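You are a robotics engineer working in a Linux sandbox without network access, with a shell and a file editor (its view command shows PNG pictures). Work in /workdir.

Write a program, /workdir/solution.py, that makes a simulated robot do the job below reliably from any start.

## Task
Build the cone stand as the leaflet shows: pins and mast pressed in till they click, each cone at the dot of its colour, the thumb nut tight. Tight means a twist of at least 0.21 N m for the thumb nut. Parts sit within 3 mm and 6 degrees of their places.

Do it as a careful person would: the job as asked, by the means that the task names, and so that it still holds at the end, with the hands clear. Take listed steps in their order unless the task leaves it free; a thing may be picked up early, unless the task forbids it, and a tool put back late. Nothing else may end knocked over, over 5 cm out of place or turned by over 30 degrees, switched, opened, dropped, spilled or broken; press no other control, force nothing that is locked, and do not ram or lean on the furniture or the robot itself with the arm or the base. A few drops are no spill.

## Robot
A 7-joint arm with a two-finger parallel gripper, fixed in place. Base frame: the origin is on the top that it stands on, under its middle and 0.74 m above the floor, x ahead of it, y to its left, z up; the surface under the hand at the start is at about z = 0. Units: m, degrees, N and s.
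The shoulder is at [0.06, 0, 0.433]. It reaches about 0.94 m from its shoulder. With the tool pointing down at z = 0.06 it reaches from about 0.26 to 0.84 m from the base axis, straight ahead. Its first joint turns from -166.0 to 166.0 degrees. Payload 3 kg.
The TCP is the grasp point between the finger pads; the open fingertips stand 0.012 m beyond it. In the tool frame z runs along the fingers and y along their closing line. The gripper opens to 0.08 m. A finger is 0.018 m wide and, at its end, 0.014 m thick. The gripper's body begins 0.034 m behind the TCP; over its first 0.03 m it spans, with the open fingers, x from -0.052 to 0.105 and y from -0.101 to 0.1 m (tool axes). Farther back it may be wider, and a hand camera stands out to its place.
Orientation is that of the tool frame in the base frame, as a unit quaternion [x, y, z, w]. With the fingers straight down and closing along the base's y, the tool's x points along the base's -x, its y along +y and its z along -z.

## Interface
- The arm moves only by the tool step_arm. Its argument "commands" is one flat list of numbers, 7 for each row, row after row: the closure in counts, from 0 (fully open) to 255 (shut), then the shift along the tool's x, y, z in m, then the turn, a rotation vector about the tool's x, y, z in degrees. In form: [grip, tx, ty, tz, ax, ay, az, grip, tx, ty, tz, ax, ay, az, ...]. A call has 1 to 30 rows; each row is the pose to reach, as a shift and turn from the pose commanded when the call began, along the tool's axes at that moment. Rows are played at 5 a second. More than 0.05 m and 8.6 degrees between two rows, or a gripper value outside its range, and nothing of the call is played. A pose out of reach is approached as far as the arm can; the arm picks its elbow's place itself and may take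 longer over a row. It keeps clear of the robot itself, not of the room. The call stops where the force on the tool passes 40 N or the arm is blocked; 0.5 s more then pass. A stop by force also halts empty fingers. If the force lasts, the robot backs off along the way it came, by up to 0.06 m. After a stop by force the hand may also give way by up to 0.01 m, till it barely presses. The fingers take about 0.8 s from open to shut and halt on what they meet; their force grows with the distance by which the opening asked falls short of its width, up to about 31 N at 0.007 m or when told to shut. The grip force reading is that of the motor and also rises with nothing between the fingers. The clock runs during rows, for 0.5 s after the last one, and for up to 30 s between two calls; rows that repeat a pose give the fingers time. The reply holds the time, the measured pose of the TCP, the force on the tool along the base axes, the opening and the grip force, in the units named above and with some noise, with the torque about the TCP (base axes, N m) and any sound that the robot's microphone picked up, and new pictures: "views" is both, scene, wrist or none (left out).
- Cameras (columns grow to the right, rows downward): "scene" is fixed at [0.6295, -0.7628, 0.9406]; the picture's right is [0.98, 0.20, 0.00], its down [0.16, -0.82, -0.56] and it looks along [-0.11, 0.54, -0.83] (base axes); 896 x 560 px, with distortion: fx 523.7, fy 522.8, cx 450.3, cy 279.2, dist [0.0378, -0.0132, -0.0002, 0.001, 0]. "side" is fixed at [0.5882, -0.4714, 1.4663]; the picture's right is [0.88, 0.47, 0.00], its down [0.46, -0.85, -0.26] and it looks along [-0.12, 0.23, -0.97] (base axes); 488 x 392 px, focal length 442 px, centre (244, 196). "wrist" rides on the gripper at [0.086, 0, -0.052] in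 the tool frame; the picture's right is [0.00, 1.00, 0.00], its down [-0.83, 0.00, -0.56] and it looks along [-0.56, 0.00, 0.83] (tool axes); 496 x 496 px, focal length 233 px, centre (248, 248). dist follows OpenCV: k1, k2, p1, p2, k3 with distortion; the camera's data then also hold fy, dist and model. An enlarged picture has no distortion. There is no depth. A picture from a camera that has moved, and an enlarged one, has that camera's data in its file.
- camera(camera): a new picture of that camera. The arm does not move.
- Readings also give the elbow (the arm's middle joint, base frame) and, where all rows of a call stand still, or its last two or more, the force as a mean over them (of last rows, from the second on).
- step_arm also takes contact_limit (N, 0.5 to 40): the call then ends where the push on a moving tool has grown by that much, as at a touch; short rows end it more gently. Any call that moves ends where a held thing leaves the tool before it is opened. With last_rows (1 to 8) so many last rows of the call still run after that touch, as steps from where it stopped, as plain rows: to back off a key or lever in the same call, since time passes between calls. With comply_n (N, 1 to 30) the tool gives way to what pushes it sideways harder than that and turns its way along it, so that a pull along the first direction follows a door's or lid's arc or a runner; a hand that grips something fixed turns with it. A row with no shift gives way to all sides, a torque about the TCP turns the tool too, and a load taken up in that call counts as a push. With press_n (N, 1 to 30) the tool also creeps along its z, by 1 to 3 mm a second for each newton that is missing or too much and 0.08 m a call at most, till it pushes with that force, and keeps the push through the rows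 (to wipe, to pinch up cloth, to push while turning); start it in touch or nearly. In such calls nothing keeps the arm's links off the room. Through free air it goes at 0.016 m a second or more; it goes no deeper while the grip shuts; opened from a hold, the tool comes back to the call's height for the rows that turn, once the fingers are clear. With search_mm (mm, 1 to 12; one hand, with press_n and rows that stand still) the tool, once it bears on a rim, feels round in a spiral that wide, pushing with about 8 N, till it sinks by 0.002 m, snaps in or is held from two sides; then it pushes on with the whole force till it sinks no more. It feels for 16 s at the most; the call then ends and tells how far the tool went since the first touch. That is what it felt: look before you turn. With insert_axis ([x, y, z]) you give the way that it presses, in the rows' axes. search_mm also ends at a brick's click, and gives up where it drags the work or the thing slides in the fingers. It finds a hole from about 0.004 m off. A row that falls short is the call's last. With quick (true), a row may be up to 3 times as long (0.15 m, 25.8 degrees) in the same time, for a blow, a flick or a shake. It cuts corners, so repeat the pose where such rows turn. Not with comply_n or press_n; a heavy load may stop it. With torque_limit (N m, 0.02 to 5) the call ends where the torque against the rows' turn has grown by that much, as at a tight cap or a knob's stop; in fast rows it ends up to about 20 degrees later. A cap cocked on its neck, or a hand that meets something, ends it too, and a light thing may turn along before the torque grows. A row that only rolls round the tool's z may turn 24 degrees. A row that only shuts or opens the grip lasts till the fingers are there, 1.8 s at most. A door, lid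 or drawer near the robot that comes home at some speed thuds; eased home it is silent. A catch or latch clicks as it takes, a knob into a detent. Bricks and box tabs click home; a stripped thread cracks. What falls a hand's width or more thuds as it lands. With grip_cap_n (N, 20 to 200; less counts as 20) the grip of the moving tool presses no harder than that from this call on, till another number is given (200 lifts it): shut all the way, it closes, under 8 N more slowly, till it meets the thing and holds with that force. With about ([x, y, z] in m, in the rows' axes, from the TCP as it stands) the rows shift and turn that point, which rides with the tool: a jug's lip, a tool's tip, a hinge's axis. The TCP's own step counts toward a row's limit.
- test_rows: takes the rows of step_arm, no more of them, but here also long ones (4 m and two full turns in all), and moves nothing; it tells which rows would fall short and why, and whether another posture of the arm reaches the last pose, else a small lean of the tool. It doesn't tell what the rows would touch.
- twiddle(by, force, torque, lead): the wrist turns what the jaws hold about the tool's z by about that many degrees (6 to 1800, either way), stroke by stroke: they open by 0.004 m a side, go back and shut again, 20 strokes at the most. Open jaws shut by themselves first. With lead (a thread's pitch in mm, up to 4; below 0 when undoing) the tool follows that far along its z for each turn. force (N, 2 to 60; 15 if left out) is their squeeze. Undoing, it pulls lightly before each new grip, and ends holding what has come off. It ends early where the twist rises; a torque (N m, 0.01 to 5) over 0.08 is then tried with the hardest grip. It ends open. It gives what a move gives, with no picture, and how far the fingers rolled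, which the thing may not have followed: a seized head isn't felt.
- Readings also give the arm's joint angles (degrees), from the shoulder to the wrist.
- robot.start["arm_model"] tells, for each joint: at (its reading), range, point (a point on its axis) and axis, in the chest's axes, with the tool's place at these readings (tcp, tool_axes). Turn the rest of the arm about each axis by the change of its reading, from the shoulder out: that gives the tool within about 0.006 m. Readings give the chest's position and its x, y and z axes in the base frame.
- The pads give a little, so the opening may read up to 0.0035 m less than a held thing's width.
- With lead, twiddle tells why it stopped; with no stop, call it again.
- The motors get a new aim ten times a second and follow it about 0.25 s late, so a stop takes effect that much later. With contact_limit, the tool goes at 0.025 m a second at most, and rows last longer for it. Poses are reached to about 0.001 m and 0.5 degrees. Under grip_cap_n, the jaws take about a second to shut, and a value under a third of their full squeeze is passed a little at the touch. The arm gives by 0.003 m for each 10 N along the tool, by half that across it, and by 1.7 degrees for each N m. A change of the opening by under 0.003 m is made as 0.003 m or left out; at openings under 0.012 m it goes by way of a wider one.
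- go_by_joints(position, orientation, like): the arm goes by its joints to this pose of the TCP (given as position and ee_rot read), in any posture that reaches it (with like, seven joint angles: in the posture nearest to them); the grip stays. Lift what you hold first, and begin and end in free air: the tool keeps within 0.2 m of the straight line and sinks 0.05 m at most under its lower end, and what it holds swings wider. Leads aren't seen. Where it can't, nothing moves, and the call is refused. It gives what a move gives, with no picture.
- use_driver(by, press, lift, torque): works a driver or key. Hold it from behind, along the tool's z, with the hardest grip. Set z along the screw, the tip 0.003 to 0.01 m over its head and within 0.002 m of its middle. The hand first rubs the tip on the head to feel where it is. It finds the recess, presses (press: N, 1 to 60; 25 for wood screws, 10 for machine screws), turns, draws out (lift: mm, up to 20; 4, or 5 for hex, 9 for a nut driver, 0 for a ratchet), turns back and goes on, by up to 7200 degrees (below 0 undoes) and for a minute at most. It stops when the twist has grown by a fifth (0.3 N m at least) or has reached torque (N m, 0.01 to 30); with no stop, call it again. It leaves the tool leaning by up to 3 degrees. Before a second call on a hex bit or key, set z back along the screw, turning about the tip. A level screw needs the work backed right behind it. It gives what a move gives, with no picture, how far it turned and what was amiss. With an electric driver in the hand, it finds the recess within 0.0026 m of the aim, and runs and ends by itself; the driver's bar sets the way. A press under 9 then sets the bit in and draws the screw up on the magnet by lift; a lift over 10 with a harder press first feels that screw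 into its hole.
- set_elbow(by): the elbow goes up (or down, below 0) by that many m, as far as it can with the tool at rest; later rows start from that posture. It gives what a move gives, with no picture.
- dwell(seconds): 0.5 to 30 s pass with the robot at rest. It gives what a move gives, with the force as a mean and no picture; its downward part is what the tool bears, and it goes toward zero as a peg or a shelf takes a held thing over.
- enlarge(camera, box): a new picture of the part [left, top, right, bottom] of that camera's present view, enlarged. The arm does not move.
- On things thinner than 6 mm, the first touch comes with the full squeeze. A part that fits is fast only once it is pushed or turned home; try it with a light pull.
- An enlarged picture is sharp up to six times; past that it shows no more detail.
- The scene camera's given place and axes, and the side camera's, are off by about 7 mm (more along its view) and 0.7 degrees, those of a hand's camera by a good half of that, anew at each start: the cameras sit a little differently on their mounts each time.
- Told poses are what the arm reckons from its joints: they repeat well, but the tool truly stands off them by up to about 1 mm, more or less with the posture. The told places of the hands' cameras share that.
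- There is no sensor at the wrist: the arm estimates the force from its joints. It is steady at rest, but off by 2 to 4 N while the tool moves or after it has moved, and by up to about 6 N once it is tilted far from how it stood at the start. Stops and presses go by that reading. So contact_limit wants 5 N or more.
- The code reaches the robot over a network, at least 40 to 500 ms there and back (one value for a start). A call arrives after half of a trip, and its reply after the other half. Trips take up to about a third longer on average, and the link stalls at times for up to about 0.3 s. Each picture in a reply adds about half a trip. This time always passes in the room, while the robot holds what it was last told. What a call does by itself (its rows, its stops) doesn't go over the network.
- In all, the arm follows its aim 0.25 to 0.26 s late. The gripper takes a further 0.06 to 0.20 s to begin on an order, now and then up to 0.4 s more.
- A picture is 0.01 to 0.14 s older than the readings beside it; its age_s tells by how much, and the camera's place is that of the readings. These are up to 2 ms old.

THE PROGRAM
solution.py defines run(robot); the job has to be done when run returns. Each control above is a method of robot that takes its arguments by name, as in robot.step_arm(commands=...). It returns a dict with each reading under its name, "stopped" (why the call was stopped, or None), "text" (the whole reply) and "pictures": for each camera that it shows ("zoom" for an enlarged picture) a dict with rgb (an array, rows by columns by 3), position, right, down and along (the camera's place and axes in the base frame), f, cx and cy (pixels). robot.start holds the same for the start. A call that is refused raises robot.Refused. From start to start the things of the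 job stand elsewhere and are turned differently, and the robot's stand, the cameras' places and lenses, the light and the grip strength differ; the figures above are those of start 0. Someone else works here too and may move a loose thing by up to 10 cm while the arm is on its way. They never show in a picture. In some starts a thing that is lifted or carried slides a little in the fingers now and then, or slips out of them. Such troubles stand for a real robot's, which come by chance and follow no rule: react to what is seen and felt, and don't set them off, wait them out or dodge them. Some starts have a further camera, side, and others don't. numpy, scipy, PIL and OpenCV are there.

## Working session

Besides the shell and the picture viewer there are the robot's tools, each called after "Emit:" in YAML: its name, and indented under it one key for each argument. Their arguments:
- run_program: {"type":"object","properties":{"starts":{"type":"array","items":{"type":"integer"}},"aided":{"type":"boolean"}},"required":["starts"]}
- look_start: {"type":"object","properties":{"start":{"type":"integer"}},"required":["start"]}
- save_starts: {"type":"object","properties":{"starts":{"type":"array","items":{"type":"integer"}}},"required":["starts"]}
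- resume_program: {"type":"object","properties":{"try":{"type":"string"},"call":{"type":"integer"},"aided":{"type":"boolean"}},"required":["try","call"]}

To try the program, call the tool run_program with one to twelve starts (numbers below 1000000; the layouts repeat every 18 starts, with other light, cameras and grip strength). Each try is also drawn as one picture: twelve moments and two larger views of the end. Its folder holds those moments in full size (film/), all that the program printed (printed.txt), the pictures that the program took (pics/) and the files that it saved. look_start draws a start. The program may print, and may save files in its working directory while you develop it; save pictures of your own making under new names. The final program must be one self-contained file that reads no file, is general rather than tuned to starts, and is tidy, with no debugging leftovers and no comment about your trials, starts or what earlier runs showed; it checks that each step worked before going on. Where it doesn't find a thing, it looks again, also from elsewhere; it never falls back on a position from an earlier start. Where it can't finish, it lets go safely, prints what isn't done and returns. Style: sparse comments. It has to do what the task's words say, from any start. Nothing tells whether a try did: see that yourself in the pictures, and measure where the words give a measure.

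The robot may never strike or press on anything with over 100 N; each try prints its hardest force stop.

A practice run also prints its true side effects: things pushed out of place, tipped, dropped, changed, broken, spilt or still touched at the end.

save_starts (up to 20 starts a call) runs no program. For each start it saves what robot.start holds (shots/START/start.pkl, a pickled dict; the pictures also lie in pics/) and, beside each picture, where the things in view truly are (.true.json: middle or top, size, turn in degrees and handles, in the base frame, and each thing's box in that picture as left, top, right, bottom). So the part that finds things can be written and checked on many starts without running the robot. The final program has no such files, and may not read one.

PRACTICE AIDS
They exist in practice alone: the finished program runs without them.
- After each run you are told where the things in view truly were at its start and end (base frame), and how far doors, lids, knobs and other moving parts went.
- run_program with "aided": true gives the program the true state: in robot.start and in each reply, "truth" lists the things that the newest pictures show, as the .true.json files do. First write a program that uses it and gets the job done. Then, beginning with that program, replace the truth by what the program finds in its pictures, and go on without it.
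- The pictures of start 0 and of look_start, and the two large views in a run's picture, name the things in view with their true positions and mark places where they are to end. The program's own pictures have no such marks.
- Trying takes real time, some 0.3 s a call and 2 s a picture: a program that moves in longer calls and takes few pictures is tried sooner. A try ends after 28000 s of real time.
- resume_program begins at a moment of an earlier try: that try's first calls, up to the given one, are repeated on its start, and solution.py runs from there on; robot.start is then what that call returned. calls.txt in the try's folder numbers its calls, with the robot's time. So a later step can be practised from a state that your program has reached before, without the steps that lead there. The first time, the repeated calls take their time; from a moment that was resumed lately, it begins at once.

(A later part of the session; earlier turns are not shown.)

```bash
cd /workdir && ls -la . src dev runs && cat src/00_head.py src/10_kin.py
```

```text
.:
total 80
drwxr-xr-x 10 agent agent  4096 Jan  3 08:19 .
drwxr-xr-x 22 root  root   4096 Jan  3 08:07 ..
drwxr-xr-x  2 agent agent  4096 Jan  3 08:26 __pycache__
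drwxr-xr-x  2 agent agent  4096 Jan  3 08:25 dev
drwxr-xr-x  2 agent agent  4096 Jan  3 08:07 pics
drwxr-xr-x 19 agent agent  4096 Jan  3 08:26 runs
drwxr-xr-x 30 agent agent  4096 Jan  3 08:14 shots
-rw-r--r--  1 agent agent 35039 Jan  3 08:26 solution.py
drwxr-xr-x  2 agent agent  4096 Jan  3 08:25 src
drwxr-xr-x  3 agent agent  4096 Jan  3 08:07 start0
drwxr-xr-x  2 agent agent  4096 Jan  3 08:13 v

dev:
total 76
drwxr-xr-x  2 agent agent  4096 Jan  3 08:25 .
drwxr-xr-x 10 agent agent  4096 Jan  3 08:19 ..
-rw-r--r--  1 agent agent 33632 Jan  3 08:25 _all.py
-rwxr-xr-x  1 agent agent   116 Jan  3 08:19 build.sh
-rw-r--r--  1 agent agent  2805 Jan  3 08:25 geo.py
-rw-r--r--  1 agent agent  1154 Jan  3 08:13 lay.py
-rw-r--r--  1 agent agent  1250 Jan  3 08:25 lib.py
-rw-r--r--  1 agent agent   847 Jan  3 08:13 mont.py
-rw-r--r--  1 agent agent   725 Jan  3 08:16 tri.py
-rw-r--r--  1 agent agent  2465 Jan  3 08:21 x_geo.py
-rw-r--r--  1 agent agent  1407 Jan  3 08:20 x_survey.py

runs:
total 76
drwxr-xr-x 19 agent agent 4096 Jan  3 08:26 .
drwxr-xr-x 10 agent agent 4096 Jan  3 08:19 ..
drwxr-xr-x  4 agent agent 4096 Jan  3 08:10 001_start0
drwxr-xr-x  4 agent agent 4096 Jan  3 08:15 004_start0
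drwxr-xr-x  4 agent agent 4096 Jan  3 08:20 005_start0
drwxr-xr-x  4 agent agent 4096 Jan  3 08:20 005_start13
drwxr-xr-x  4 agent agent 4096 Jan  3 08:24 006_start0
drwxr-xr-x  4 agent agent 4096 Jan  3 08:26 007_start1
drwxr-xr-x  4 agent agent 4096 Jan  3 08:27 007_start10
drwxr-xr-x  4 agent agent 4096 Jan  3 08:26 007_start12
drwxr-xr-x  4 agent agent 4096 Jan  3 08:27 007_start15
drwxr-xr-x  4 agent agent 4096 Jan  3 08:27 007_start2
drwxr-xr-x  4 agent agent 4096 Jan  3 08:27 007_start3
drwxr-xr-x  4 agent agent 4096 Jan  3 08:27 007_start4
drwxr-xr-x  4 agent agent 4096 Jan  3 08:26 007_start5
drwxr-xr-x  4 agent agent 4096 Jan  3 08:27 007_start6
drwxr-xr-x  4 agent agent 4096 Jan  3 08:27 007_start7
drwxr-xr-x  4 agent agent 4096 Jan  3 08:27 007_start8
drwxr-xr-x  4 agent agent 4096 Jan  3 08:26 007_start9

src:
total 48
drwxr-xr-x  2 agent agent  4096 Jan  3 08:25 .
drwxr-xr-x 10 agent agent  4096 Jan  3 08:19 ..
-rw-r--r--  1 agent agent  2437 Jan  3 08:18 00_head.py
-rw-r--r--  1 agent agent  8261 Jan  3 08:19 10_kin.py
-rw-r--r--  1 agent agent  4070 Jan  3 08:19 20_view.py
-rw-r--r--  1 agent agent 11558 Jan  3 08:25 30_shape.py
-rw-r--r--  1 agent agent  7306 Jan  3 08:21 50_arm.py
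"""Builds the cone stand: pins, seats, cones, mast, thread guide, washer, thumb nut."""
import itertools

import cv2
import numpy as np
from scipy import ndimage
from scipy.optimize import least_squares
from scipy.spatial.transform import Rotation

MM = 0.001
X, Y, Z = np.eye(3)
DOWN = np.diag([-1.0, 1.0, -1.0])


class Trouble(Exception):
    """A step did not work out."""


# ---------------------------------------------------------------- geometry

def norm(v):
    return np.linalg.norm(v, axis=-1)


def unit(v):
    v = np.asarray(v, float)
    return v / np.maximum(norm(v), 1e-12)[..., None]


def turn(axis, degrees):
    return Rotation.from_rotvec(np.multiply.outer(degrees, axis), degrees=True).as_matrix()


def heading(degrees):
    a = np.radians(degrees)
    return np.stack([np.cos(a), np.sin(a), 0 * a], -1)


def azimuth(v):
    return np.degrees(np.arctan2(v[..., 1], v[..., 0]))


def wrap(degrees, period=360):
    return (degrees + period / 2) % period - period / 2


def angle_between(a, b):
    return np.degrees(np.arctan2(norm(np.cross(a, b)), np.sum(a * b, -1)))


def frame(p=(0, 0, 0), rot=np.eye(3)):
    p, rot = np.asarray(p, float), np.asarray(rot, float)
    t = np.zeros(np.broadcast_shapes(p.shape[:-1], rot.shape[:-2]) + (4, 4))
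    t[..., :3, :3], t[..., :3, 3], t[..., 3, 3] = rot, p, 1
    return t


def pos(t):
    return t[..., :3, 3]


def rot(t):
    return t[..., :3, :3]


def inv(t):
    return np.linalg.inv(t)


def apply(t, points):
    return np.asarray(points, float) @ rot(t).T + pos(t)


def shifted(t, by):
    return frame(pos(t) + by, rot(t))


def upright(x, y, z=0.0, yaw=0.0):
    return frame((x, y, z), turn(Z, yaw))


def yaw_of(t):
    return azimuth(t[..., :3, 0])


def tilt_of(t):
    return angle_between(t[..., :3, 2], Z)


def rotvec(r):
    return Rotation.from_matrix(r).as_rotvec(degrees=True)


def twist(v):
    """The frame shifted by v[:3] in mm and turned by v[3:] in degrees."""
    v = np.asarray(v, float)
    return frame(v[..., :3] * MM, Rotation.from_rotvec(v[..., 3:], degrees=True).as_matrix())


def between(a, b, shares):
    shares = np.asarray(shares, float)
    return frame(pos(a) + shares[..., None] * (pos(b) - pos(a)),
                 rot(a) @ turn(rotvec(rot(a).T @ rot(b)), shares))


def swing(a, b):
    """The shortest rotation that takes direction a to direction b."""
    return turn(unit(np.cross(a, b)), angle_between(a, b))


# ---------------------------------------------------------------- the arm's kinematics and shape

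SHOULDER = np.array([0.06, 0.0, 0.433])
LINKS = [(0.06, 0.433, 0), (0, 0, -90), (0, 0.316, 90), (0.0825, 0, 90),
         (-0.0825, 0.384, -90), (0, 0, 90), (0.088, 0, 90)]
FLANGE = frame((0, 0, 0.207), turn(Z, 135))
JOINT_SIGN = np.array([1, 1, 1, -1, 1, -1, 1])
JOINT_ZERO = np.array([0, 0, 0, 0, 0, 180, 45])
JOINT_LOW = np.array([-164, -99, -164, 27, -164, -33, -209])
JOINT_HIGH = np.array([164, 99, 164, 174, 164, 179, 119])
CAMERA_MOUNT = frame((0.0862, -0.0008, -0.0511), turn(Y, -34.2) @ turn(Z, 90))

# Balls (x, y, z, radius in mm) that cover each link.
LINK_BALLS = {
    2: [(0, 0, -140, 60), (0, 0, -80, 60), (40, 20, -30, 60), (82, 55, 0, 57)],
    3: [(0, 0, 0, 58), (0, 0, 55, 57), (-45, 35, 25, 58), (-82, 90, 0, 58)],
    4: [(0, 0, -240, 57), (0, 20, -190, 55), (0, 65, -140, 38), (0, 85, -95, 34),
        (0, 90, -55, 40), (0, 80, 0, 54), (0, 35, 0, 56)],
    5: [(0, 0, 8, 54), (45, 5, 8, 54), (88, 40, 0, 50), (88, 0, 5, 52), (88, -35, 0, 48)],
    6: [(0, 0, 65, 47), (0, 0, 88, 47), (25, 50, 82, 26), (50, 25, 82, 26),
        (45, 68, 86, 21), (68, 45, 86, 21)],
}
PALM_BALLS = MM * np.array(
    [(x, y, -44, 10) for x in (-9, 9) for y in np.linspace(-91, 91, 19)]
    + [(0, y, -60, 22) for y in np.linspace(-82, 82, 11)]
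    + [(0, y, -82, 26) for y in np.linspace(-80, 80, 9)]
    + [(0, y, -104, 30) for y in np.linspace(-76, 76, 7)]
    + [(x, y, z, 10) for x in (-13, 13) for y in (-93, 93) for z in (-60, -76, -92)]
    + [(0, 88, -125, 18)]
    + [(-42, y, z, 13) for y in (-9, 9) for z in (-60, -81)]
    + [(94, 0, -64, 22), (70, 0, -77, 12), (54, 0, -85, 12), (38, 0, -92, 12)])


def finger_balls(opening):
    one = [(-3, 7, 4, 7), (3, 7, 4, 7), (-3, 7, -4, 7), (3, 7, -4, 7),
           (0, 13, -16, 10), (0, 16, -28, 11)]
    return MM * np.array([(x, side * (y + opening / 2 / MM), z, r)
                          for side in (-1, 1) for x, y, z, r in one])


def link_frames(joints):
    """Frames of the seven links and the tool, for any array of joint readings."""
    angles = np.radians(np.asarray(joints, float) * JOINT_SIGN + JOINT_ZERO)
    t, frames = np.eye(4), []
    for i, (a, d, alpha) in enumerate(LINKS):
        c, s = np.cos(angles[..., i]), np.sin(angles[..., i])
        spin = np.zeros(c.shape + (4, 4)) + frame((0, 0, d))
        spin[..., 0, 0], spin[..., 0, 1], spin[..., 1, 0], spin[..., 1, 1] = c, -s, s, c
        t = t @ frame((a, 0, 0), turn(X, alpha)) @ spin
        frames.append(t)
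    return frames + [t @ FLANGE]


def postures(tool, last):
    """Both wrist branches that reach the tool poses with the given last joint; NaN if none."""
    shape = np.broadcast_shapes(tool.shape[:-2], np.shape(last))
    t7 = np.broadcast_to(tool @ inv(FLANGE), shape + (4, 4)).reshape(-1, 4, 4)
    q7 = np.broadcast_to(last, shape).ravel() + JOINT_ZERO[6]
    r6 = rot(t7) @ turn(Z, -q7) @ turn(X, -90)
    v = np.einsum('nij,ni->nj', r6, SHOULDER - pos(t7) + 0.088 * r6[:, :, 0])
    upper, fore = np.hypot(0.0825, 0.316), np.hypot(0.0825, 0.384)
    cosine = (upper ** 2 + fore ** 2 - np.sum(v * v, 1)) / (2 * upper * fore)
    q4 = (np.arccos(np.clip(cosine, -1, 1)) - np.pi
          - np.arctan2(0.0825, 0.316) - np.arctan2(0.0825, 0.384))
    dx = 0.0825 - 0.0825 * np.cos(q4) - 0.316 * np.sin(q4)
    dy = 0.0825 * np.sin(q4) - 0.316 * np.cos(q4) - 0.384
    sine = v[:, 2] / dx
    first = np.arcsin(np.clip(sine, -1, 1))
    found = []
    for q5 in (first, np.where(first > 0, np.pi, -np.pi) - first):
        q6 = np.arctan2(dy, dx * np.cos(q5)) - np.arctan2(v[:, 1], v[:, 0])
        d4, d5, d6 = np.degrees([q4, q5, q6])
        r3 = (r6 @ turn(Z, -d6) @ turn(X, -90) @ turn(Z, -d5) @ turn(X, 90)
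              @ turn(Z, -d4) @ turn(X, -90))
        side = np.where(r3[:, 2, 0] <= 0, 1, -1)
        q1 = np.arctan2(side * r3[:, 1, 2], side * r3[:, 0, 2])
        q2 = side * np.arccos(np.clip(r3[:, 2, 2], -1, 1))
        q3 = np.arctan2(side * r3[:, 2, 1], -side * r3[:, 2, 0])
        q = np.stack([*np.degrees([q1, q2, q3]), d4, d5, (d6 + 60) % 360 - 60, q7], -1)
        q = (q - JOINT_ZERO) * JOINT_SIGN
        q[(abs(cosine) > 1) | (abs(sine) > 1) | (joint_room(q) < 0)] = np.nan
        found.append(q.reshape(shape + (7,)))
    return np.stack(found, -2)


def joint_room(joints):
    return np.minimum(joints - JOINT_LOW, JOINT_HIGH - joints).min(-1)


def awkwardness(joints):
    room = np.minimum(joints - JOINT_LOW, JOINT_HIGH - joints)
    near_limit = np.clip(1 - room / [25, 20, 25, 12, 25, 20, 30], 0, 1) ** 2
    cost = (joints[..., 2] / 45) ** 2 + (joints[..., 4] / 110) ** 2 + 4 * near_limit.sum(-1)
    return np.nan_to_num(cost, nan=np.inf)


def easy_posture(tools):
    """The least awkward posture for each tool pose, and its awkwardness."""
    tools = np.asarray(tools).reshape(-1, 4, 4)
    last = np.tile(np.arange(JOINT_LOW[6] + 4.0, JOINT_HIGH[6], 8), (len(tools), 1))
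    rows = np.arange(len(tools))
    for span in (7, 1, 0):
        found = postures(tools[:, None], last).reshape(len(tools), -1, 7)
        best = found[rows, awkwardness(found).argmin(1)]
        last = np.nan_to_num(best[:, 6:]) + np.linspace(-span, span, 9)
    return best, awkwardness(best)


def follow(joints, tools, rounds=5):
    """The postures that the arm glides into on its way to nearby poses; NaN where it can't."""
    q = np.nan_to_num(joints)
    for _ in range(rounds):
        frames = link_frames(q)
        miss = np.concatenate([pos(tools) - pos(frames[7]), 0.3 * np.radians(
            rotvec(rot(tools) @ np.swapaxes(rot(frames[7]), 1, 2)))], 1)
        jac = np.stack([np.concatenate([np.cross(f[:, :3, 2], pos(frames[7]) - pos(f)),
                                        0.3 * f[:, :3, 2]], 1) for f in frames[:7]], 2) * JOINT_SIGN
        back = np.swapaxes(jac, 1, 2)
        step = back @ np.linalg.solve(jac @ back + 1e-4 * np.eye(6), miss[..., None])
        q = np.clip(q + np.clip(np.degrees(step[..., 0]), -20, 20), JOINT_LOW + 1, JOINT_HIGH - 1)
    q[(norm(miss) > MM) | np.isnan(joints).any(1)] = np.nan
    return q


def placed_balls(frames, balls):
    centres = balls[:, :3] @ np.swapaxes(rot(frames), -1, -2) + pos(frames)[..., None, :]
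    return centres, balls[:, 3]


def arm_balls(joints):
    frames = link_frames(joints)
    parts = [placed_balls(frames[i], MM * np.array(b)) for i, b in LINK_BALLS.items()]
    return np.concatenate([c for c, _ in parts], -2), np.concatenate([r for _, r in parts])


class Solid:
    """A box, or a cylinder round its z, that the robot has to keep off."""

    def __init__(self, pose, half, is_round=False):
        self.pose, self.half, self.is_round = pose, np.asarray(half, float), is_round

    def moved(self, pose):
        return Solid(pose @ self.pose, self.half, self.is_round)

    def distance(self, points):
        d = abs((points - pos(self.pose)) @ rot(self.pose))
        if self.is_round:
            d = [np.hypot(d[..., 0], d[..., 1]) - self.half[0], d[..., 2] - self.half[2]]
        else:
            d = [d[..., i] - self.half[i] for i in range(3)]
        outside = np.sqrt(sum(np.maximum(e, 0) ** 2 for e in d))
        return outside + np.minimum(np.maximum.reduce(d), 0)


def box(x0, x1, y0, y1, z0, z1):
    low, high = MM * np.array([x0, y0, z0]), MM * np.array([x1, y1, z1])
    return Solid(frame((low + high) / 2), (high - low) / 2)


def post(radius, z0, z1, x=0, y=0):
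    return Solid(frame(MM * np.array([x, y, (z0 + z1) / 2])),
                 MM * np.array([radius, radius, (z1 - z0) / 2]), True)


ROBOT_STAND = [box(-205, 152, -132, 222, 72, 101), post(45, 100, 1500, -155, 180),
               post(115, 0, 75)]
ROBOT_TRUNK = [post(90, 100, 240, 50), post(125, 240, 500, 60)]


def gaps(centres, radii, solids, reach=0.06):
    """For each set of balls, its least distance to the solids, up to reach."""
    least = np.full(len(centres), reach)
    middle = centres.mean(1)
    size = (norm(centres - middle[:, None]) + radii).max(1)
    for solid in solids:
        near = solid.distance(middle) - size < least
        if near.any():
            least[near] = np.minimum(least[near], (solid.distance(centres[near]) - radii).min(1))
    return least
```

```bash
cd /workdir && cat src/20_view.py src/30_shape.py src/50_arm.py
```

```text
# ---------------------------------------------------------------- pictures

WOOD = np.log([150.0, 120.0, 84.0])


class View:
    """A picture with its camera. Colours are balanced by the gain of that camera."""

    def __init__(self, picture, correction=np.eye(4), gain=np.zeros(3), tool=None, opening=0.08):
        self.f, self.centre = picture['f'], np.array([picture['cx'], picture['cy']]) - 0.5
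        self.rgb = np.asarray(picture['rgb'], np.uint8)
        if picture.get('dist') is not None:
            ideal = np.array([[self.f, 0, self.centre[0]], [0, self.f, self.centre[1]], [0, 0, 1]])
            real = ideal.copy()
            real[1, 1] = picture.get('fy', self.f)
            self.rgb = cv2.undistort(self.rgb, real, np.array(picture['dist'], float), None, ideal)
        self.size = np.array(self.rgb.shape[1::-1])
        axes = np.array([picture[k] for k in ('right', 'down', 'along')], float).T
        self.told = frame(picture['position'], Rotation.from_matrix(axes).as_matrix())
        self.pose = self.told @ correction
        self.gain, self.tool, self.opening = gain, tool, opening
        self.kept = {}

    @property
    def eye(self):
        return pos(self.pose)

    def depth(self, points):
        return (points - self.eye) @ self.pose[:3, 2]

    def project(self, points):
        local = (points - self.eye) @ rot(self.pose)
        return self.centre + self.f * local[..., :2] / np.maximum(local[..., 2:], 1e-4)

    def rays(self, pixels):
        flat = (np.asarray(pixels, float) - self.centre) / self.f
        return unit(flat @ rot(self.pose)[:, :2].T + self.pose[:3, 2])

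    def on_level(self, pixels, height):
        rays = self.rays(pixels)
        return self.eye + rays * ((height - self.eye[2]) / np.minimum(rays[..., 2:], -1e-3))

    def within(self, pixels, margin=0):
        return np.all((pixels >= margin) & (pixels <= self.size - 1 - margin), -1)

    def sees(self, points, margin=0):
        pixels = self.project(points)
        return self.within(pixels, margin) & ~lookup(self.hand(), pixels)

    def hand(self):
        """The pixels that the robot's own hand may cover."""
        if 'hand' not in self.kept:
            mask = np.zeros(self.rgb.shape[:2], np.uint8)
            if self.tool is not None:
                balls = np.vstack([finger_balls(self.opening), PALM_BALLS[:38]])
                centres, radii = placed_balls(self.tool, balls)
                sizes = self.f * (radii + 4 * MM) / self.depth(centres)
                for pixel, size in zip(self.project(centres), sizes):
                    cv2.circle(mask, tuple(int(c) for c in pixel), int(size), 1, -1)
            self.kept['hand'] = mask > 0
        return self.kept['hand']

    def logs(self, blur=1.0):
        if blur not in self.kept:
            smooth = cv2.GaussianBlur(self.rgb.astype(np.float32), (0, 0), blur)
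            self.kept[blur] = np.log(smooth * np.exp(self.gain).astype(np.float32) + 2)
        return self.kept[blur]

    def tones(self):
        """Redness, yellowness and lightness; the last is zero for the bench's wood."""
        r, g, b = np.moveaxis(self.logs(), 2, 0)
        return r - g, g - b, np.maximum(np.maximum(r, g), b) - WOOD[0]

    def balance(self):
        """The gain that gives the bench its usual colour."""
        red, yellow, light = self.tones()
        grid = np.stack(np.meshgrid(*map(np.arange, self.size)), -1)
        warmth = red + yellow
        wood = ((norm(self.on_level(grid, 0)) < 1.0) & (light > -1.2)
                & (warmth > min(np.percentile(warmth[light > -1.2], 10), 0.1) + 0.33))
        return WOOD - np.median(self.logs()[wood], 0) + self.gain if wood.any() else self.gain

    def wood(self):
        red, yellow, light = self.tones()
        return (abs(red - 0.25) < 0.13) & (abs(yellow - 0.42) < 0.2) & (light > -1.3)


def lookup(image, pixels):
    cols = np.clip(np.rint(pixels[..., 0]), 0, image.shape[1] - 1).astype(int)
    rows = np.clip(np.rint(pixels[..., 1]), 0, image.shape[0] - 1).astype(int)
    return image[rows, cols]


# ---------------------------------------------------------------- shapes and their fit to pictures

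class Shape:
    """The edges of a thing and the convex lumps that hide them, built up in mm."""

    def __init__(self, spacing=1.5):
        self.spacing, self.edges, self.flanks, self.lumps = spacing, np.zeros((0, 13)), [], []

    def edge(self, points, tangents, face_a, face_b, crisp):
        columns = np.broadcast_arrays(MM * points, tangents, unit(face_a), unit(face_b))
        self.edges = np.vstack([self.edges, np.column_stack([*columns, [crisp] * len(points)])])
        return self

    def line(self, a, b, face_a=Z, face_b=Z, crisp=True):
        a, b = np.array([a, b], float)
        count = int(np.clip(norm(b - a) / self.spacing, 4, 60))
        return self.edge(np.linspace(a, b, count + 2)[1:-1], unit(b - a), face_a, face_b, crisp)

    def square(self, half, z, y=0, face=Z):
        corners = np.sqrt(2) * half * heading(np.arange(45, 406, 90)) + (0, y, z)
        for a, b in zip(corners, corners[1:]):
            self.line(a, b, face, face)
        return self

    def ring(self, radius, z, x=0, y=0, faces=((0, 1), (0, 1)), crisp=True):
        out = heading(np.linspace(0, 360, int(np.clip(6 * radius / self.spacing, 28, 72)), False))
        return self.edge(radius * out + (x, y, z), np.cross(Z, out),
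                         *[side * out + up * Z for side, up in faces], crisp)

    def block(self, x0, x1, y0, y1, z0, z1, foot=True):
        limits = np.array([[x0, x1], [y0, y1], [z0, z1]], float)
        for axis, one, two in itertools.product(range(3), (0, 1), (0, 1)):
            j, k = (axis + 1) % 3, (axis + 2) % 3
            ends = limits.T.copy()
            ends[:, j], ends[:, k] = limits[j, one], limits[k, two]
            if foot or ends[1, 2] > z0:
                self.line(*ends, np.eye(3)[j] * (2 * one - 1), np.eye(3)[k] * (2 * two - 1), axis != 2)
        self.lumps.append((np.vstack([-np.eye(3), np.eye(3)]), MM * (limits * (-1, 1)).T.ravel()))
        return self

    def lathe(self, profile, crisp=(), x=0, y=0, foot=True):
        """A turned body from (radius, height) pairs; crisp lists the corners that always show."""
        profile = np.array(profile, float)
        faces = [(0, -1)] + [(dz, -dr) for dr, dz in unit(np.diff(profile, axis=0))] + [(0, 1)]
        out, middle = heading(np.arange(0, 360, 15)), MM * np.array([x, y, 0])
        for i in range(0 if foot else 1, len(profile)):
            self.ring(*profile[i], x, y, faces[i:i + 2], i in crisp)
        for (r0, z0), (r1, z1) in zip(MM * profile, MM * profile[1:]):
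            slope = (r0 - r1) / (z1 - z0)
            self.flanks.append((middle, r0, z0, z1, slope))
            self.lumps.append((np.vstack([out + slope * Z, Z, -Z]),
                               np.append(out @ middle + 0.99 * r0 + slope * z0, (z1, -z0))))
        return self

    def outline(self, eye):
        """The points and directions of the edges that show from the eye."""
        points, tangents, face_a, face_b, crisp = np.split(self.edges, (3, 6, 9, 12), 1)
        a, b = (np.sum(face * unit(eye - points), 1) > 0.02 for face in (face_a, face_b))
        shows = np.where(crisp[:, 0] > 0, a | b, a ^ b)
        points, tangents = [points[shows]], [tangents[shows]]
        for middle, r0, z0, z1, slope in self.flanks:
            offset = eye - middle
            cosine = (r0 - slope * (offset[2] - z0)) / max(np.hypot(*offset[:2]), 1e-9)
            count = int(min((z1 - z0) / MM / self.spacing, 50) * norm(unit(offset - z1 * Z)[:2]))
            if abs(cosine) < 1 and count:
                rise = np.linspace(0, z1 - z0, count + 2)[1:-1, None]
                for out in heading(azimuth(offset) + np.degrees(np.arccos(cosine)) * np.array([-1, 1])):
                    points.append(middle + (r0 - slope * rise) * out + (z0 + rise) * Z)
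                    tangents.append(np.tile(unit(Z - slope * out), (count, 1)))
        points, tangents = np.vstack(points), np.vstack(tangents)
        shows = abs(np.sum(tangents * unit(eye - points), 1)) < 0.97
        for normals, offsets in self.lumps:
            closing, inside = (eye - points) @ normals.T + 1e-12, offsets - 0.1 * MM - points @ normals.T
            meets = inside / closing
            enters = np.where(closing < 0, meets, 0).max(1)
            shows &= np.maximum(enters, 0) >= np.where(closing > 0, meets, 1).min(1)
        return points[shows], tangents[shows]


def unhidden(points, eye, solids):
    clear = np.ones(len(points), bool)
    if solids and len(points):
        steps = np.linspace(0.004, min(0.4, 0.8 * norm(eye - points).min()), 60)
        rays = points[:, None] + unit(eye - points)[:, None] * steps[:, None]
        clear = gaps(rays, np.zeros(len(steps)), solids, 2 * MM) > MM
    return clear


def showing(shape, pose, view, hiding=(), margin=3):
    """The shape's edges, in its own frame, that this view can see."""
    points, tangents = shape.outline(apply(inv(pose), view.eye))
    seen = view.sees(apply(pose, points), margin)
    seen[seen] = unhidden(apply(pose, points[seen]), view.eye, hiding)
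    return points[seen], tangents[seen]


def across(view, pose, points, tangents):
    pixels = view.project(apply(pose, points))
    along = unit(view.project(apply(pose, points + 1e-4 * tangents)) - pixels)
    return pixels, along[:, ::-1] * (1, -1)


def contrast(view, pixels, normals, reach):
    """How sharply the colour steps at each whole offset up to reach along the normals."""
    if 'smooth' not in view.kept:
        view.kept['smooth'] = np.exp(view.logs(0.8) / 2)
    offsets = np.arange(-reach - 4, reach + 5)[:, None]
    strip = 0
    for side in (-2, -1, 0, 1, 2):
        at = (pixels + side * normals[:, ::-1] * (1, -1))[:, None] + offsets * normals[:, None]
        strip = strip + cv2.remap(view.kept['smooth'], at.astype(np.float32), None,
                                  cv2.INTER_LINEAR, borderMode=cv2.BORDER_REPLICATE) / 5
    strip = 2 * strip - 1.2 * strip.mean(2, keepdims=True)
    slope = strip[:, 2:] - strip[:, :-2]
    return norm(slope[:, 3:-3]), norm(slope[:, 6:] + slope[:, :-6]) / 2


def presence(sharp, broad):
    step = np.maximum(sharp - broad, 0) ** 2
    return step / (step + 0.25 ** 2)


def nearest_edges(view, pixels, normals, reach):
    sharp, broad = contrast(view, pixels, normals, reach + 1)
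    offsets = np.arange(-reach, reach + 1)
    before, here, after = sharp[:, :-2], sharp[:, 1:-1], sharp[:, 2:]
    strength = presence(sharp, broad)[:, 1:-1] * ((here >= before) & (here > after))
    appeal = strength * here ** 0.3 / (1 + (offsets / (0.7 * reach)) ** 2)
    at = np.arange(len(pixels)), appeal.argmax(1)
    fine = 0.5 * (after[at] - before[at]) / np.maximum(2 * here[at] - before[at] - after[at], 1e-6)
    return offsets[at[1]] + np.clip(fine, -0.5, 0.5), strength[at]


def agreement(shape, poses, view, hiding=(), tolerance=1.0, samples=160):
    """For poses that lie near each other, the share of the shape's edges that the view shows."""
    middle = poses[len(poses) // 2]
    points, tangents = showing(shape, middle, view, hiding)
    if len(points) < 12:
        return np.zeros(len(poses))
    pick = np.linspace(0, len(points) - 1, min(samples, len(points))).astype(int)
    points, tangents = points[pick], tangents[pick]
    pixels = view.project(points @ np.swapaxes(rot(poses), 1, 2) + pos(poses)[:, None])
    low = np.clip(pixels.min((0, 1)) - 8, 0, view.size - 16).astype(int)
    high = np.clip(pixels.max((0, 1)) + 9, low + 16, view.size).astype(int)
    patch = np.exp(view.logs(1.0)[low[1]:high[1], low[0]:high[0]] / 2)
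    patch = 2 * patch - 1.2 * patch.mean(2, keepdims=True)
    patch = patch - 0.9 * cv2.GaussianBlur(patch, (0, 0), 2.5)
    gx, gy = (cv2.Sobel(patch, cv2.CV_32F, *order, scale=0.25) for order in ((1, 0), (0, 1)))
    xx, xy, yy = (np.sum(a * b, 2) for a, b in ((gx, gx), (gx, gy), (gy, gy)))
    bins = np.rint(azimuth(across(view, middle, points, tangents)[1]) / 15).astype(int) % 12
    spread = np.ones((2 * int(tolerance) + 1,) * 2, np.uint8)
    total = np.zeros(len(poses))
    for k in np.unique(bins):
        c, s, _ = heading(30.0 * k).astype(np.float32)
        energy = np.maximum(c * (xx - yy) + 2 * s * xy - 0.5 * (xx + yy), 0)
        response = cv2.dilate(energy / (energy + 0.02), spread)
        total += lookup(response, pixels[:, bins == k] - low).sum(1)
    return total / len(points)


def search(shape, pose, views, ranges, pivot=None, hiding=()):
    """The best of a grid of poses; ranges gives (span, step) for each freedom that is searched."""
    pivot = frame(pos(pose)) if pivot is None else pivot
    axes = [np.arange(-round(ranges[i][0] / ranges[i][1]), round(ranges[i][0] / ranges[i][1]) + 1)
            * ranges[i][1] if i in ranges else [0] for i in range(6)]
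    poses = pivot @ twist(np.stack(np.meshgrid(*axes), -1).reshape(-1, 6)) @ inv(pivot) @ pose
    step = MM * max(ranges[i][1] for i in ranges if i < 3)
    scores = sum(agreement(shape, poses, view, hiding,
                           0.4 * step * view.f / max(view.depth(pos(pose)), 0.05)) for view in views)
    return poses[scores.argmax()]


def fit(shape, pose, views, slack, pivot=None, hiding=(), reaches=(8, 5, 3, 2)):
    """Draws the shape onto the edges in the views. Slack is how far (mm, degrees) each freedom
    may plausibly be off. Returns the pose and the share of its edges that were found."""
    pivot = frame(pos(pose)) if pivot is None else pivot
    slack, first, state, score = np.array(slack, float), pose, np.zeros(6), 0.0

    def posed(v):
        return pivot @ twist(v * slack) @ inv(pivot) @ first

    for reach in reaches:
        matches = [m for m in (match(shape, pose, view, reach, hiding) for view in views) if m]
        if not matches:
            return first, 0.0
        strength = np.concatenate([m.strength for m in matches])
        nudges = 1e-2 / np.maximum(slack, 1e-2)
        for _ in range(2):
            errors = np.array([np.concatenate([m.errors(t) for m in matches])
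                               for t in posed(state + np.vstack([np.zeros(6), np.diag(nudges)]))])
            jac, step = (errors[1:] - errors[0]).T / nudges, np.zeros(6)
            for _ in range(4):
                weights = strength / (1 + ((errors[0] + jac @ step) / (0.35 * reach)) ** 2) ** 2
                weights = weights * 60 / max(strength.sum(), 30)
                step = -np.linalg.solve(jac.T @ (weights[:, None] * jac) + np.eye(6),
                                        jac.T @ (weights * errors[0]) + state)
            state = state + step
        pose = posed(state)
        score = float(np.mean(strength * np.exp(-((errors[0] + jac @ step) / 1.5) ** 4)))
    return pose, score


class Match:
    """Points of a shape's edges and the lines in a view on which they were found."""

    def __init__(self, view, points, found, normals, strength):
        self.view, self.points, self.found = view, points, found
        self.normals, self.strength = normals, strength

    def errors(self, pose):
        return np.sum((self.view.project(apply(pose, self.points)) - self.found) * self.normals, 1)


def match(shape, pose, view, reach, hiding=()):
    points, tangents = showing(shape, pose, view, hiding)
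    if len(points) < 12:
        return None
    pixels, normals = across(view, pose, points, tangents)
    offsets, strength = nearest_edges(view, pixels, normals, reach)
    return Match(view, points, pixels + offsets[:, None] * normals, normals, strength)


# ---------------------------------------------------------------- moving

OPEN = 0.08


class Arm:
    """The robot's controls in terms of poses, with its latest readings."""

    def __init__(self, robot):
        self.robot = robot
        self.correction, self.gain = np.eye(4), np.zeros(3)
        self.read(robot.start)
        self.aim, self.asked = self.tool, self.opening

    def read(self, reply):
        self.reply = reply
        self.tool = frame(reply['position'], Rotation.from_quat(reply['ee_rot']).as_matrix())
        self.joints = np.array(reply['joint angles'], float)
        self.opening = reply['opening']
        self.force = np.array(reply.get('mean force', reply['wrist_force']), float)

    def call(self, control, **arguments):
        try:
            self.read(getattr(self.robot, control)(**arguments))
        except self.robot.Refused as refusal:
            raise Trouble(f'{control} was refused: {refusal}') from None
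        return self.reply['stopped']

    def play(self, poses, **options):
        """Plays the poses as rows; returns why it was stopped, if it was."""
        closure = float(np.clip(255 * (1 - self.asked / OPEN), 0, 255))
        for first in range(0, len(poses), 30):
            batch = np.array(poses[first:first + 30])
            steps = inv(self.aim) @ batch
            rows = np.column_stack([np.full(len(batch), closure), pos(steps), rotvec(rot(steps))])
            stopped = self.call('step_arm', commands=rows.ravel().tolist(), **options)
            astray = norm(pos(self.tool) - pos(batch[-1])) > 10 * MM
            self.aim = self.tool if stopped or astray or 'press_n' in options else batch[-1]
            if stopped:
                return stopped
        return None

    def line(self, *goals, step=0.03, rest=1, **options):
        poses = [self.aim]
        for goal in goals:
            way = inv(poses[-1]) @ goal
            count = int(max(norm(pos(way)) / step, norm(rotvec(rot(way))) / 7)) + 1
            poses += list(between(poses[-1], goal, np.arange(1, count + 1) / count))
        return self.play(poses[1:] + poses[-1:] * rest, **options)

    def grip(self, opening, **options):
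        self.asked = opening
        self.play([self.aim] * 2, **options)

    def jump(self, joints):
        goal = link_frames(joints)[7]
        stopped = self.call('go_by_joints', position=pos(goal).tolist(), like=joints.tolist(),
                            orientation=Rotation.from_matrix(rot(goal)).as_quat().tolist())
        self.aim = self.tool if stopped else goal
        return stopped

    def view(self, picture):
        return View(picture, self.correction, self.gain, self.tool, self.opening)

    def look(self):
        return self.view(self.robot.camera(camera='wrist')['pictures']['wrist'])

    def enlarged(self, left, top, side):
        corners = [int(left), int(top), int(left + side), int(top + side)]
        return self.robot.enlarge(camera='wrist', box=corners)['pictures']['zoom']

    def close_up(self, points):
        """An enlarged picture that just takes in the points."""
        lens = self.robot.start['pictures']['wrist']
        width = lens['rgb'].shape[1]
        local = apply(inv(self.tool @ CAMERA_MOUNT @ self.correction), points)
        pixels = (lens['cx'], lens['cy']) + lens['f'] * local[:, :2] / np.maximum(local[:, 2:], 0.01)
        low, high = np.clip([pixels.min(0), pixels.max(0)], 0, width)
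        side = int(np.clip((high - low).max() + 6, width / 6, width))
        return self.view(self.enlarged(*np.clip((low + high - side) // 2, 0, width - side), side))

    def panorama(self):
        """A sharp picture of all that lies ahead of the fingers, put together from six."""
        wide = self.look().rgb
        side = wide.shape[1] // 3
        tiles = [[self.enlarged(col * side, row * side, side) for col in range(3)] for row in range(2)]

        def evened(row, col):
            rgb, same = tiles[row][col]['rgb'], wide[row * side:, col * side:][:side, :side]
            return np.clip(np.rint(rgb * (same.mean((0, 1)) / rgb.mean((0, 1)))), 0, 255)

        whole = np.vstack([np.hstack([evened(row, col) for col in range(3)]) for row in range(2)])
        return self.view({**tiles[0][0], 'rgb': whole})


def looking_at(target, eye, yaw, above_centre=18):
    """Tool poses that put the camera at the eye, with the target ahead of the fingers."""
    along = unit(target - eye)
    right = unit(np.cross(heading(yaw), along))
    along = np.broadcast_to(along, right.shape)
    axes = np.stack([right, np.cross(along, right), along], -1) @ turn(X, -above_centre)
    return frame(eye, axes) @ inv(CAMERA_MOUNT)


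def clearance(joints, solids, opening=OPEN, load=None, reach=0.06):
    """How far each posture keeps the arm, the hand and its load from the solids."""
    valid = ~np.isnan(joints).any(1)
    joints = np.nan_to_num(joints)
    balls = [PALM_BALLS, finger_balls(opening)] + ([] if load is None else [load])
    hand = placed_balls(link_frames(joints)[7], np.vstack(balls))
    centres, radii = arm_balls(joints)
    least = np.minimum(gaps(*hand, solids + ROBOT_STAND + ROBOT_TRUNK, reach),
                       gaps(centres, radii + 8 * MM, solids + ROBOT_STAND, reach))
    return np.where(valid, least, -1.0)


def route(start, goal, room):
    """Postures that lead from start to goal in free air; room gives their clearance."""
    ends = np.array([start, goal])
    end_tools, end_room = link_frames(ends)[7], room(ends)

    def detours(q, tool):
        inward = unit((SHOULDER - pos(tool)) * (1, 1, 0))
        shifts = [up * Z + back * inward for up in (0.05, 0.1, 0.17, 0.25, 0.35)
                  for back in (0, 0.12, -0.1)]
        raised = follow(np.tile(q, (len(shifts), 1)), shifted(tool, np.array(shifts)), 8)
        raised = np.vstack([raised, [azimuth(-inward), -10, 0, 125, 0, 65, q[6]]])
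        return [q] + list(raised[room(raised) > 0.03])

    def is_free(a, b):
        path = np.linspace(a, b, int(abs(b - a).max() / 2) + 3)
        tools = link_frames(path)[7]
        places = pos(tools)
        off_line = norm(places - np.linspace(places[0], places[-1], len(path))).max()
        if off_line > 0.17 or places[:, 2].min() < places[[0, -1], 2].min() - 0.04:
            return False
        apart = (norm(places[:, None] - pos(end_tools))
                 + 0.1 * abs(rot(tools)[:, None] - rot(end_tools)).max((2, 3)))
        return np.all(room(path) >= np.minimum((end_room - 3 * MM + 0.1 * apart).min(1), 0.025))

    def effort(stops):
        return sum(norm((b - a) * (1, 1, 0.5, 1, 0.4, 0.4, 0.2)) + 10
                   for a, b in zip(stops, stops[1:]))

    ups, downs = detours(start, end_tools[0]), detours(goal, end_tools[1])
    if is_free(start, goal):
        return [goal]
    ups = [[start] + [q] * (i > 0) for i, q in enumerate(ups) if i == 0 or is_free(start, q)]
    downs = [[q] * (i > 0) + [goal] for i, q in enumerate(downs) if i == 0 or is_free(q, goal)]
    for up, down in sorted(itertools.product(ups, downs), key=lambda pair: effort(sum(pair, []))):
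        legs = np.linspace(up[-1], down[0], int(abs(up[-1] - down[0])[:4].max() / 65) + 2)
        if all(is_free(a, b) for a, b in zip(legs, legs[1:])):
            return up[1:] + list(legs[1:-1]) + down
    return None
```

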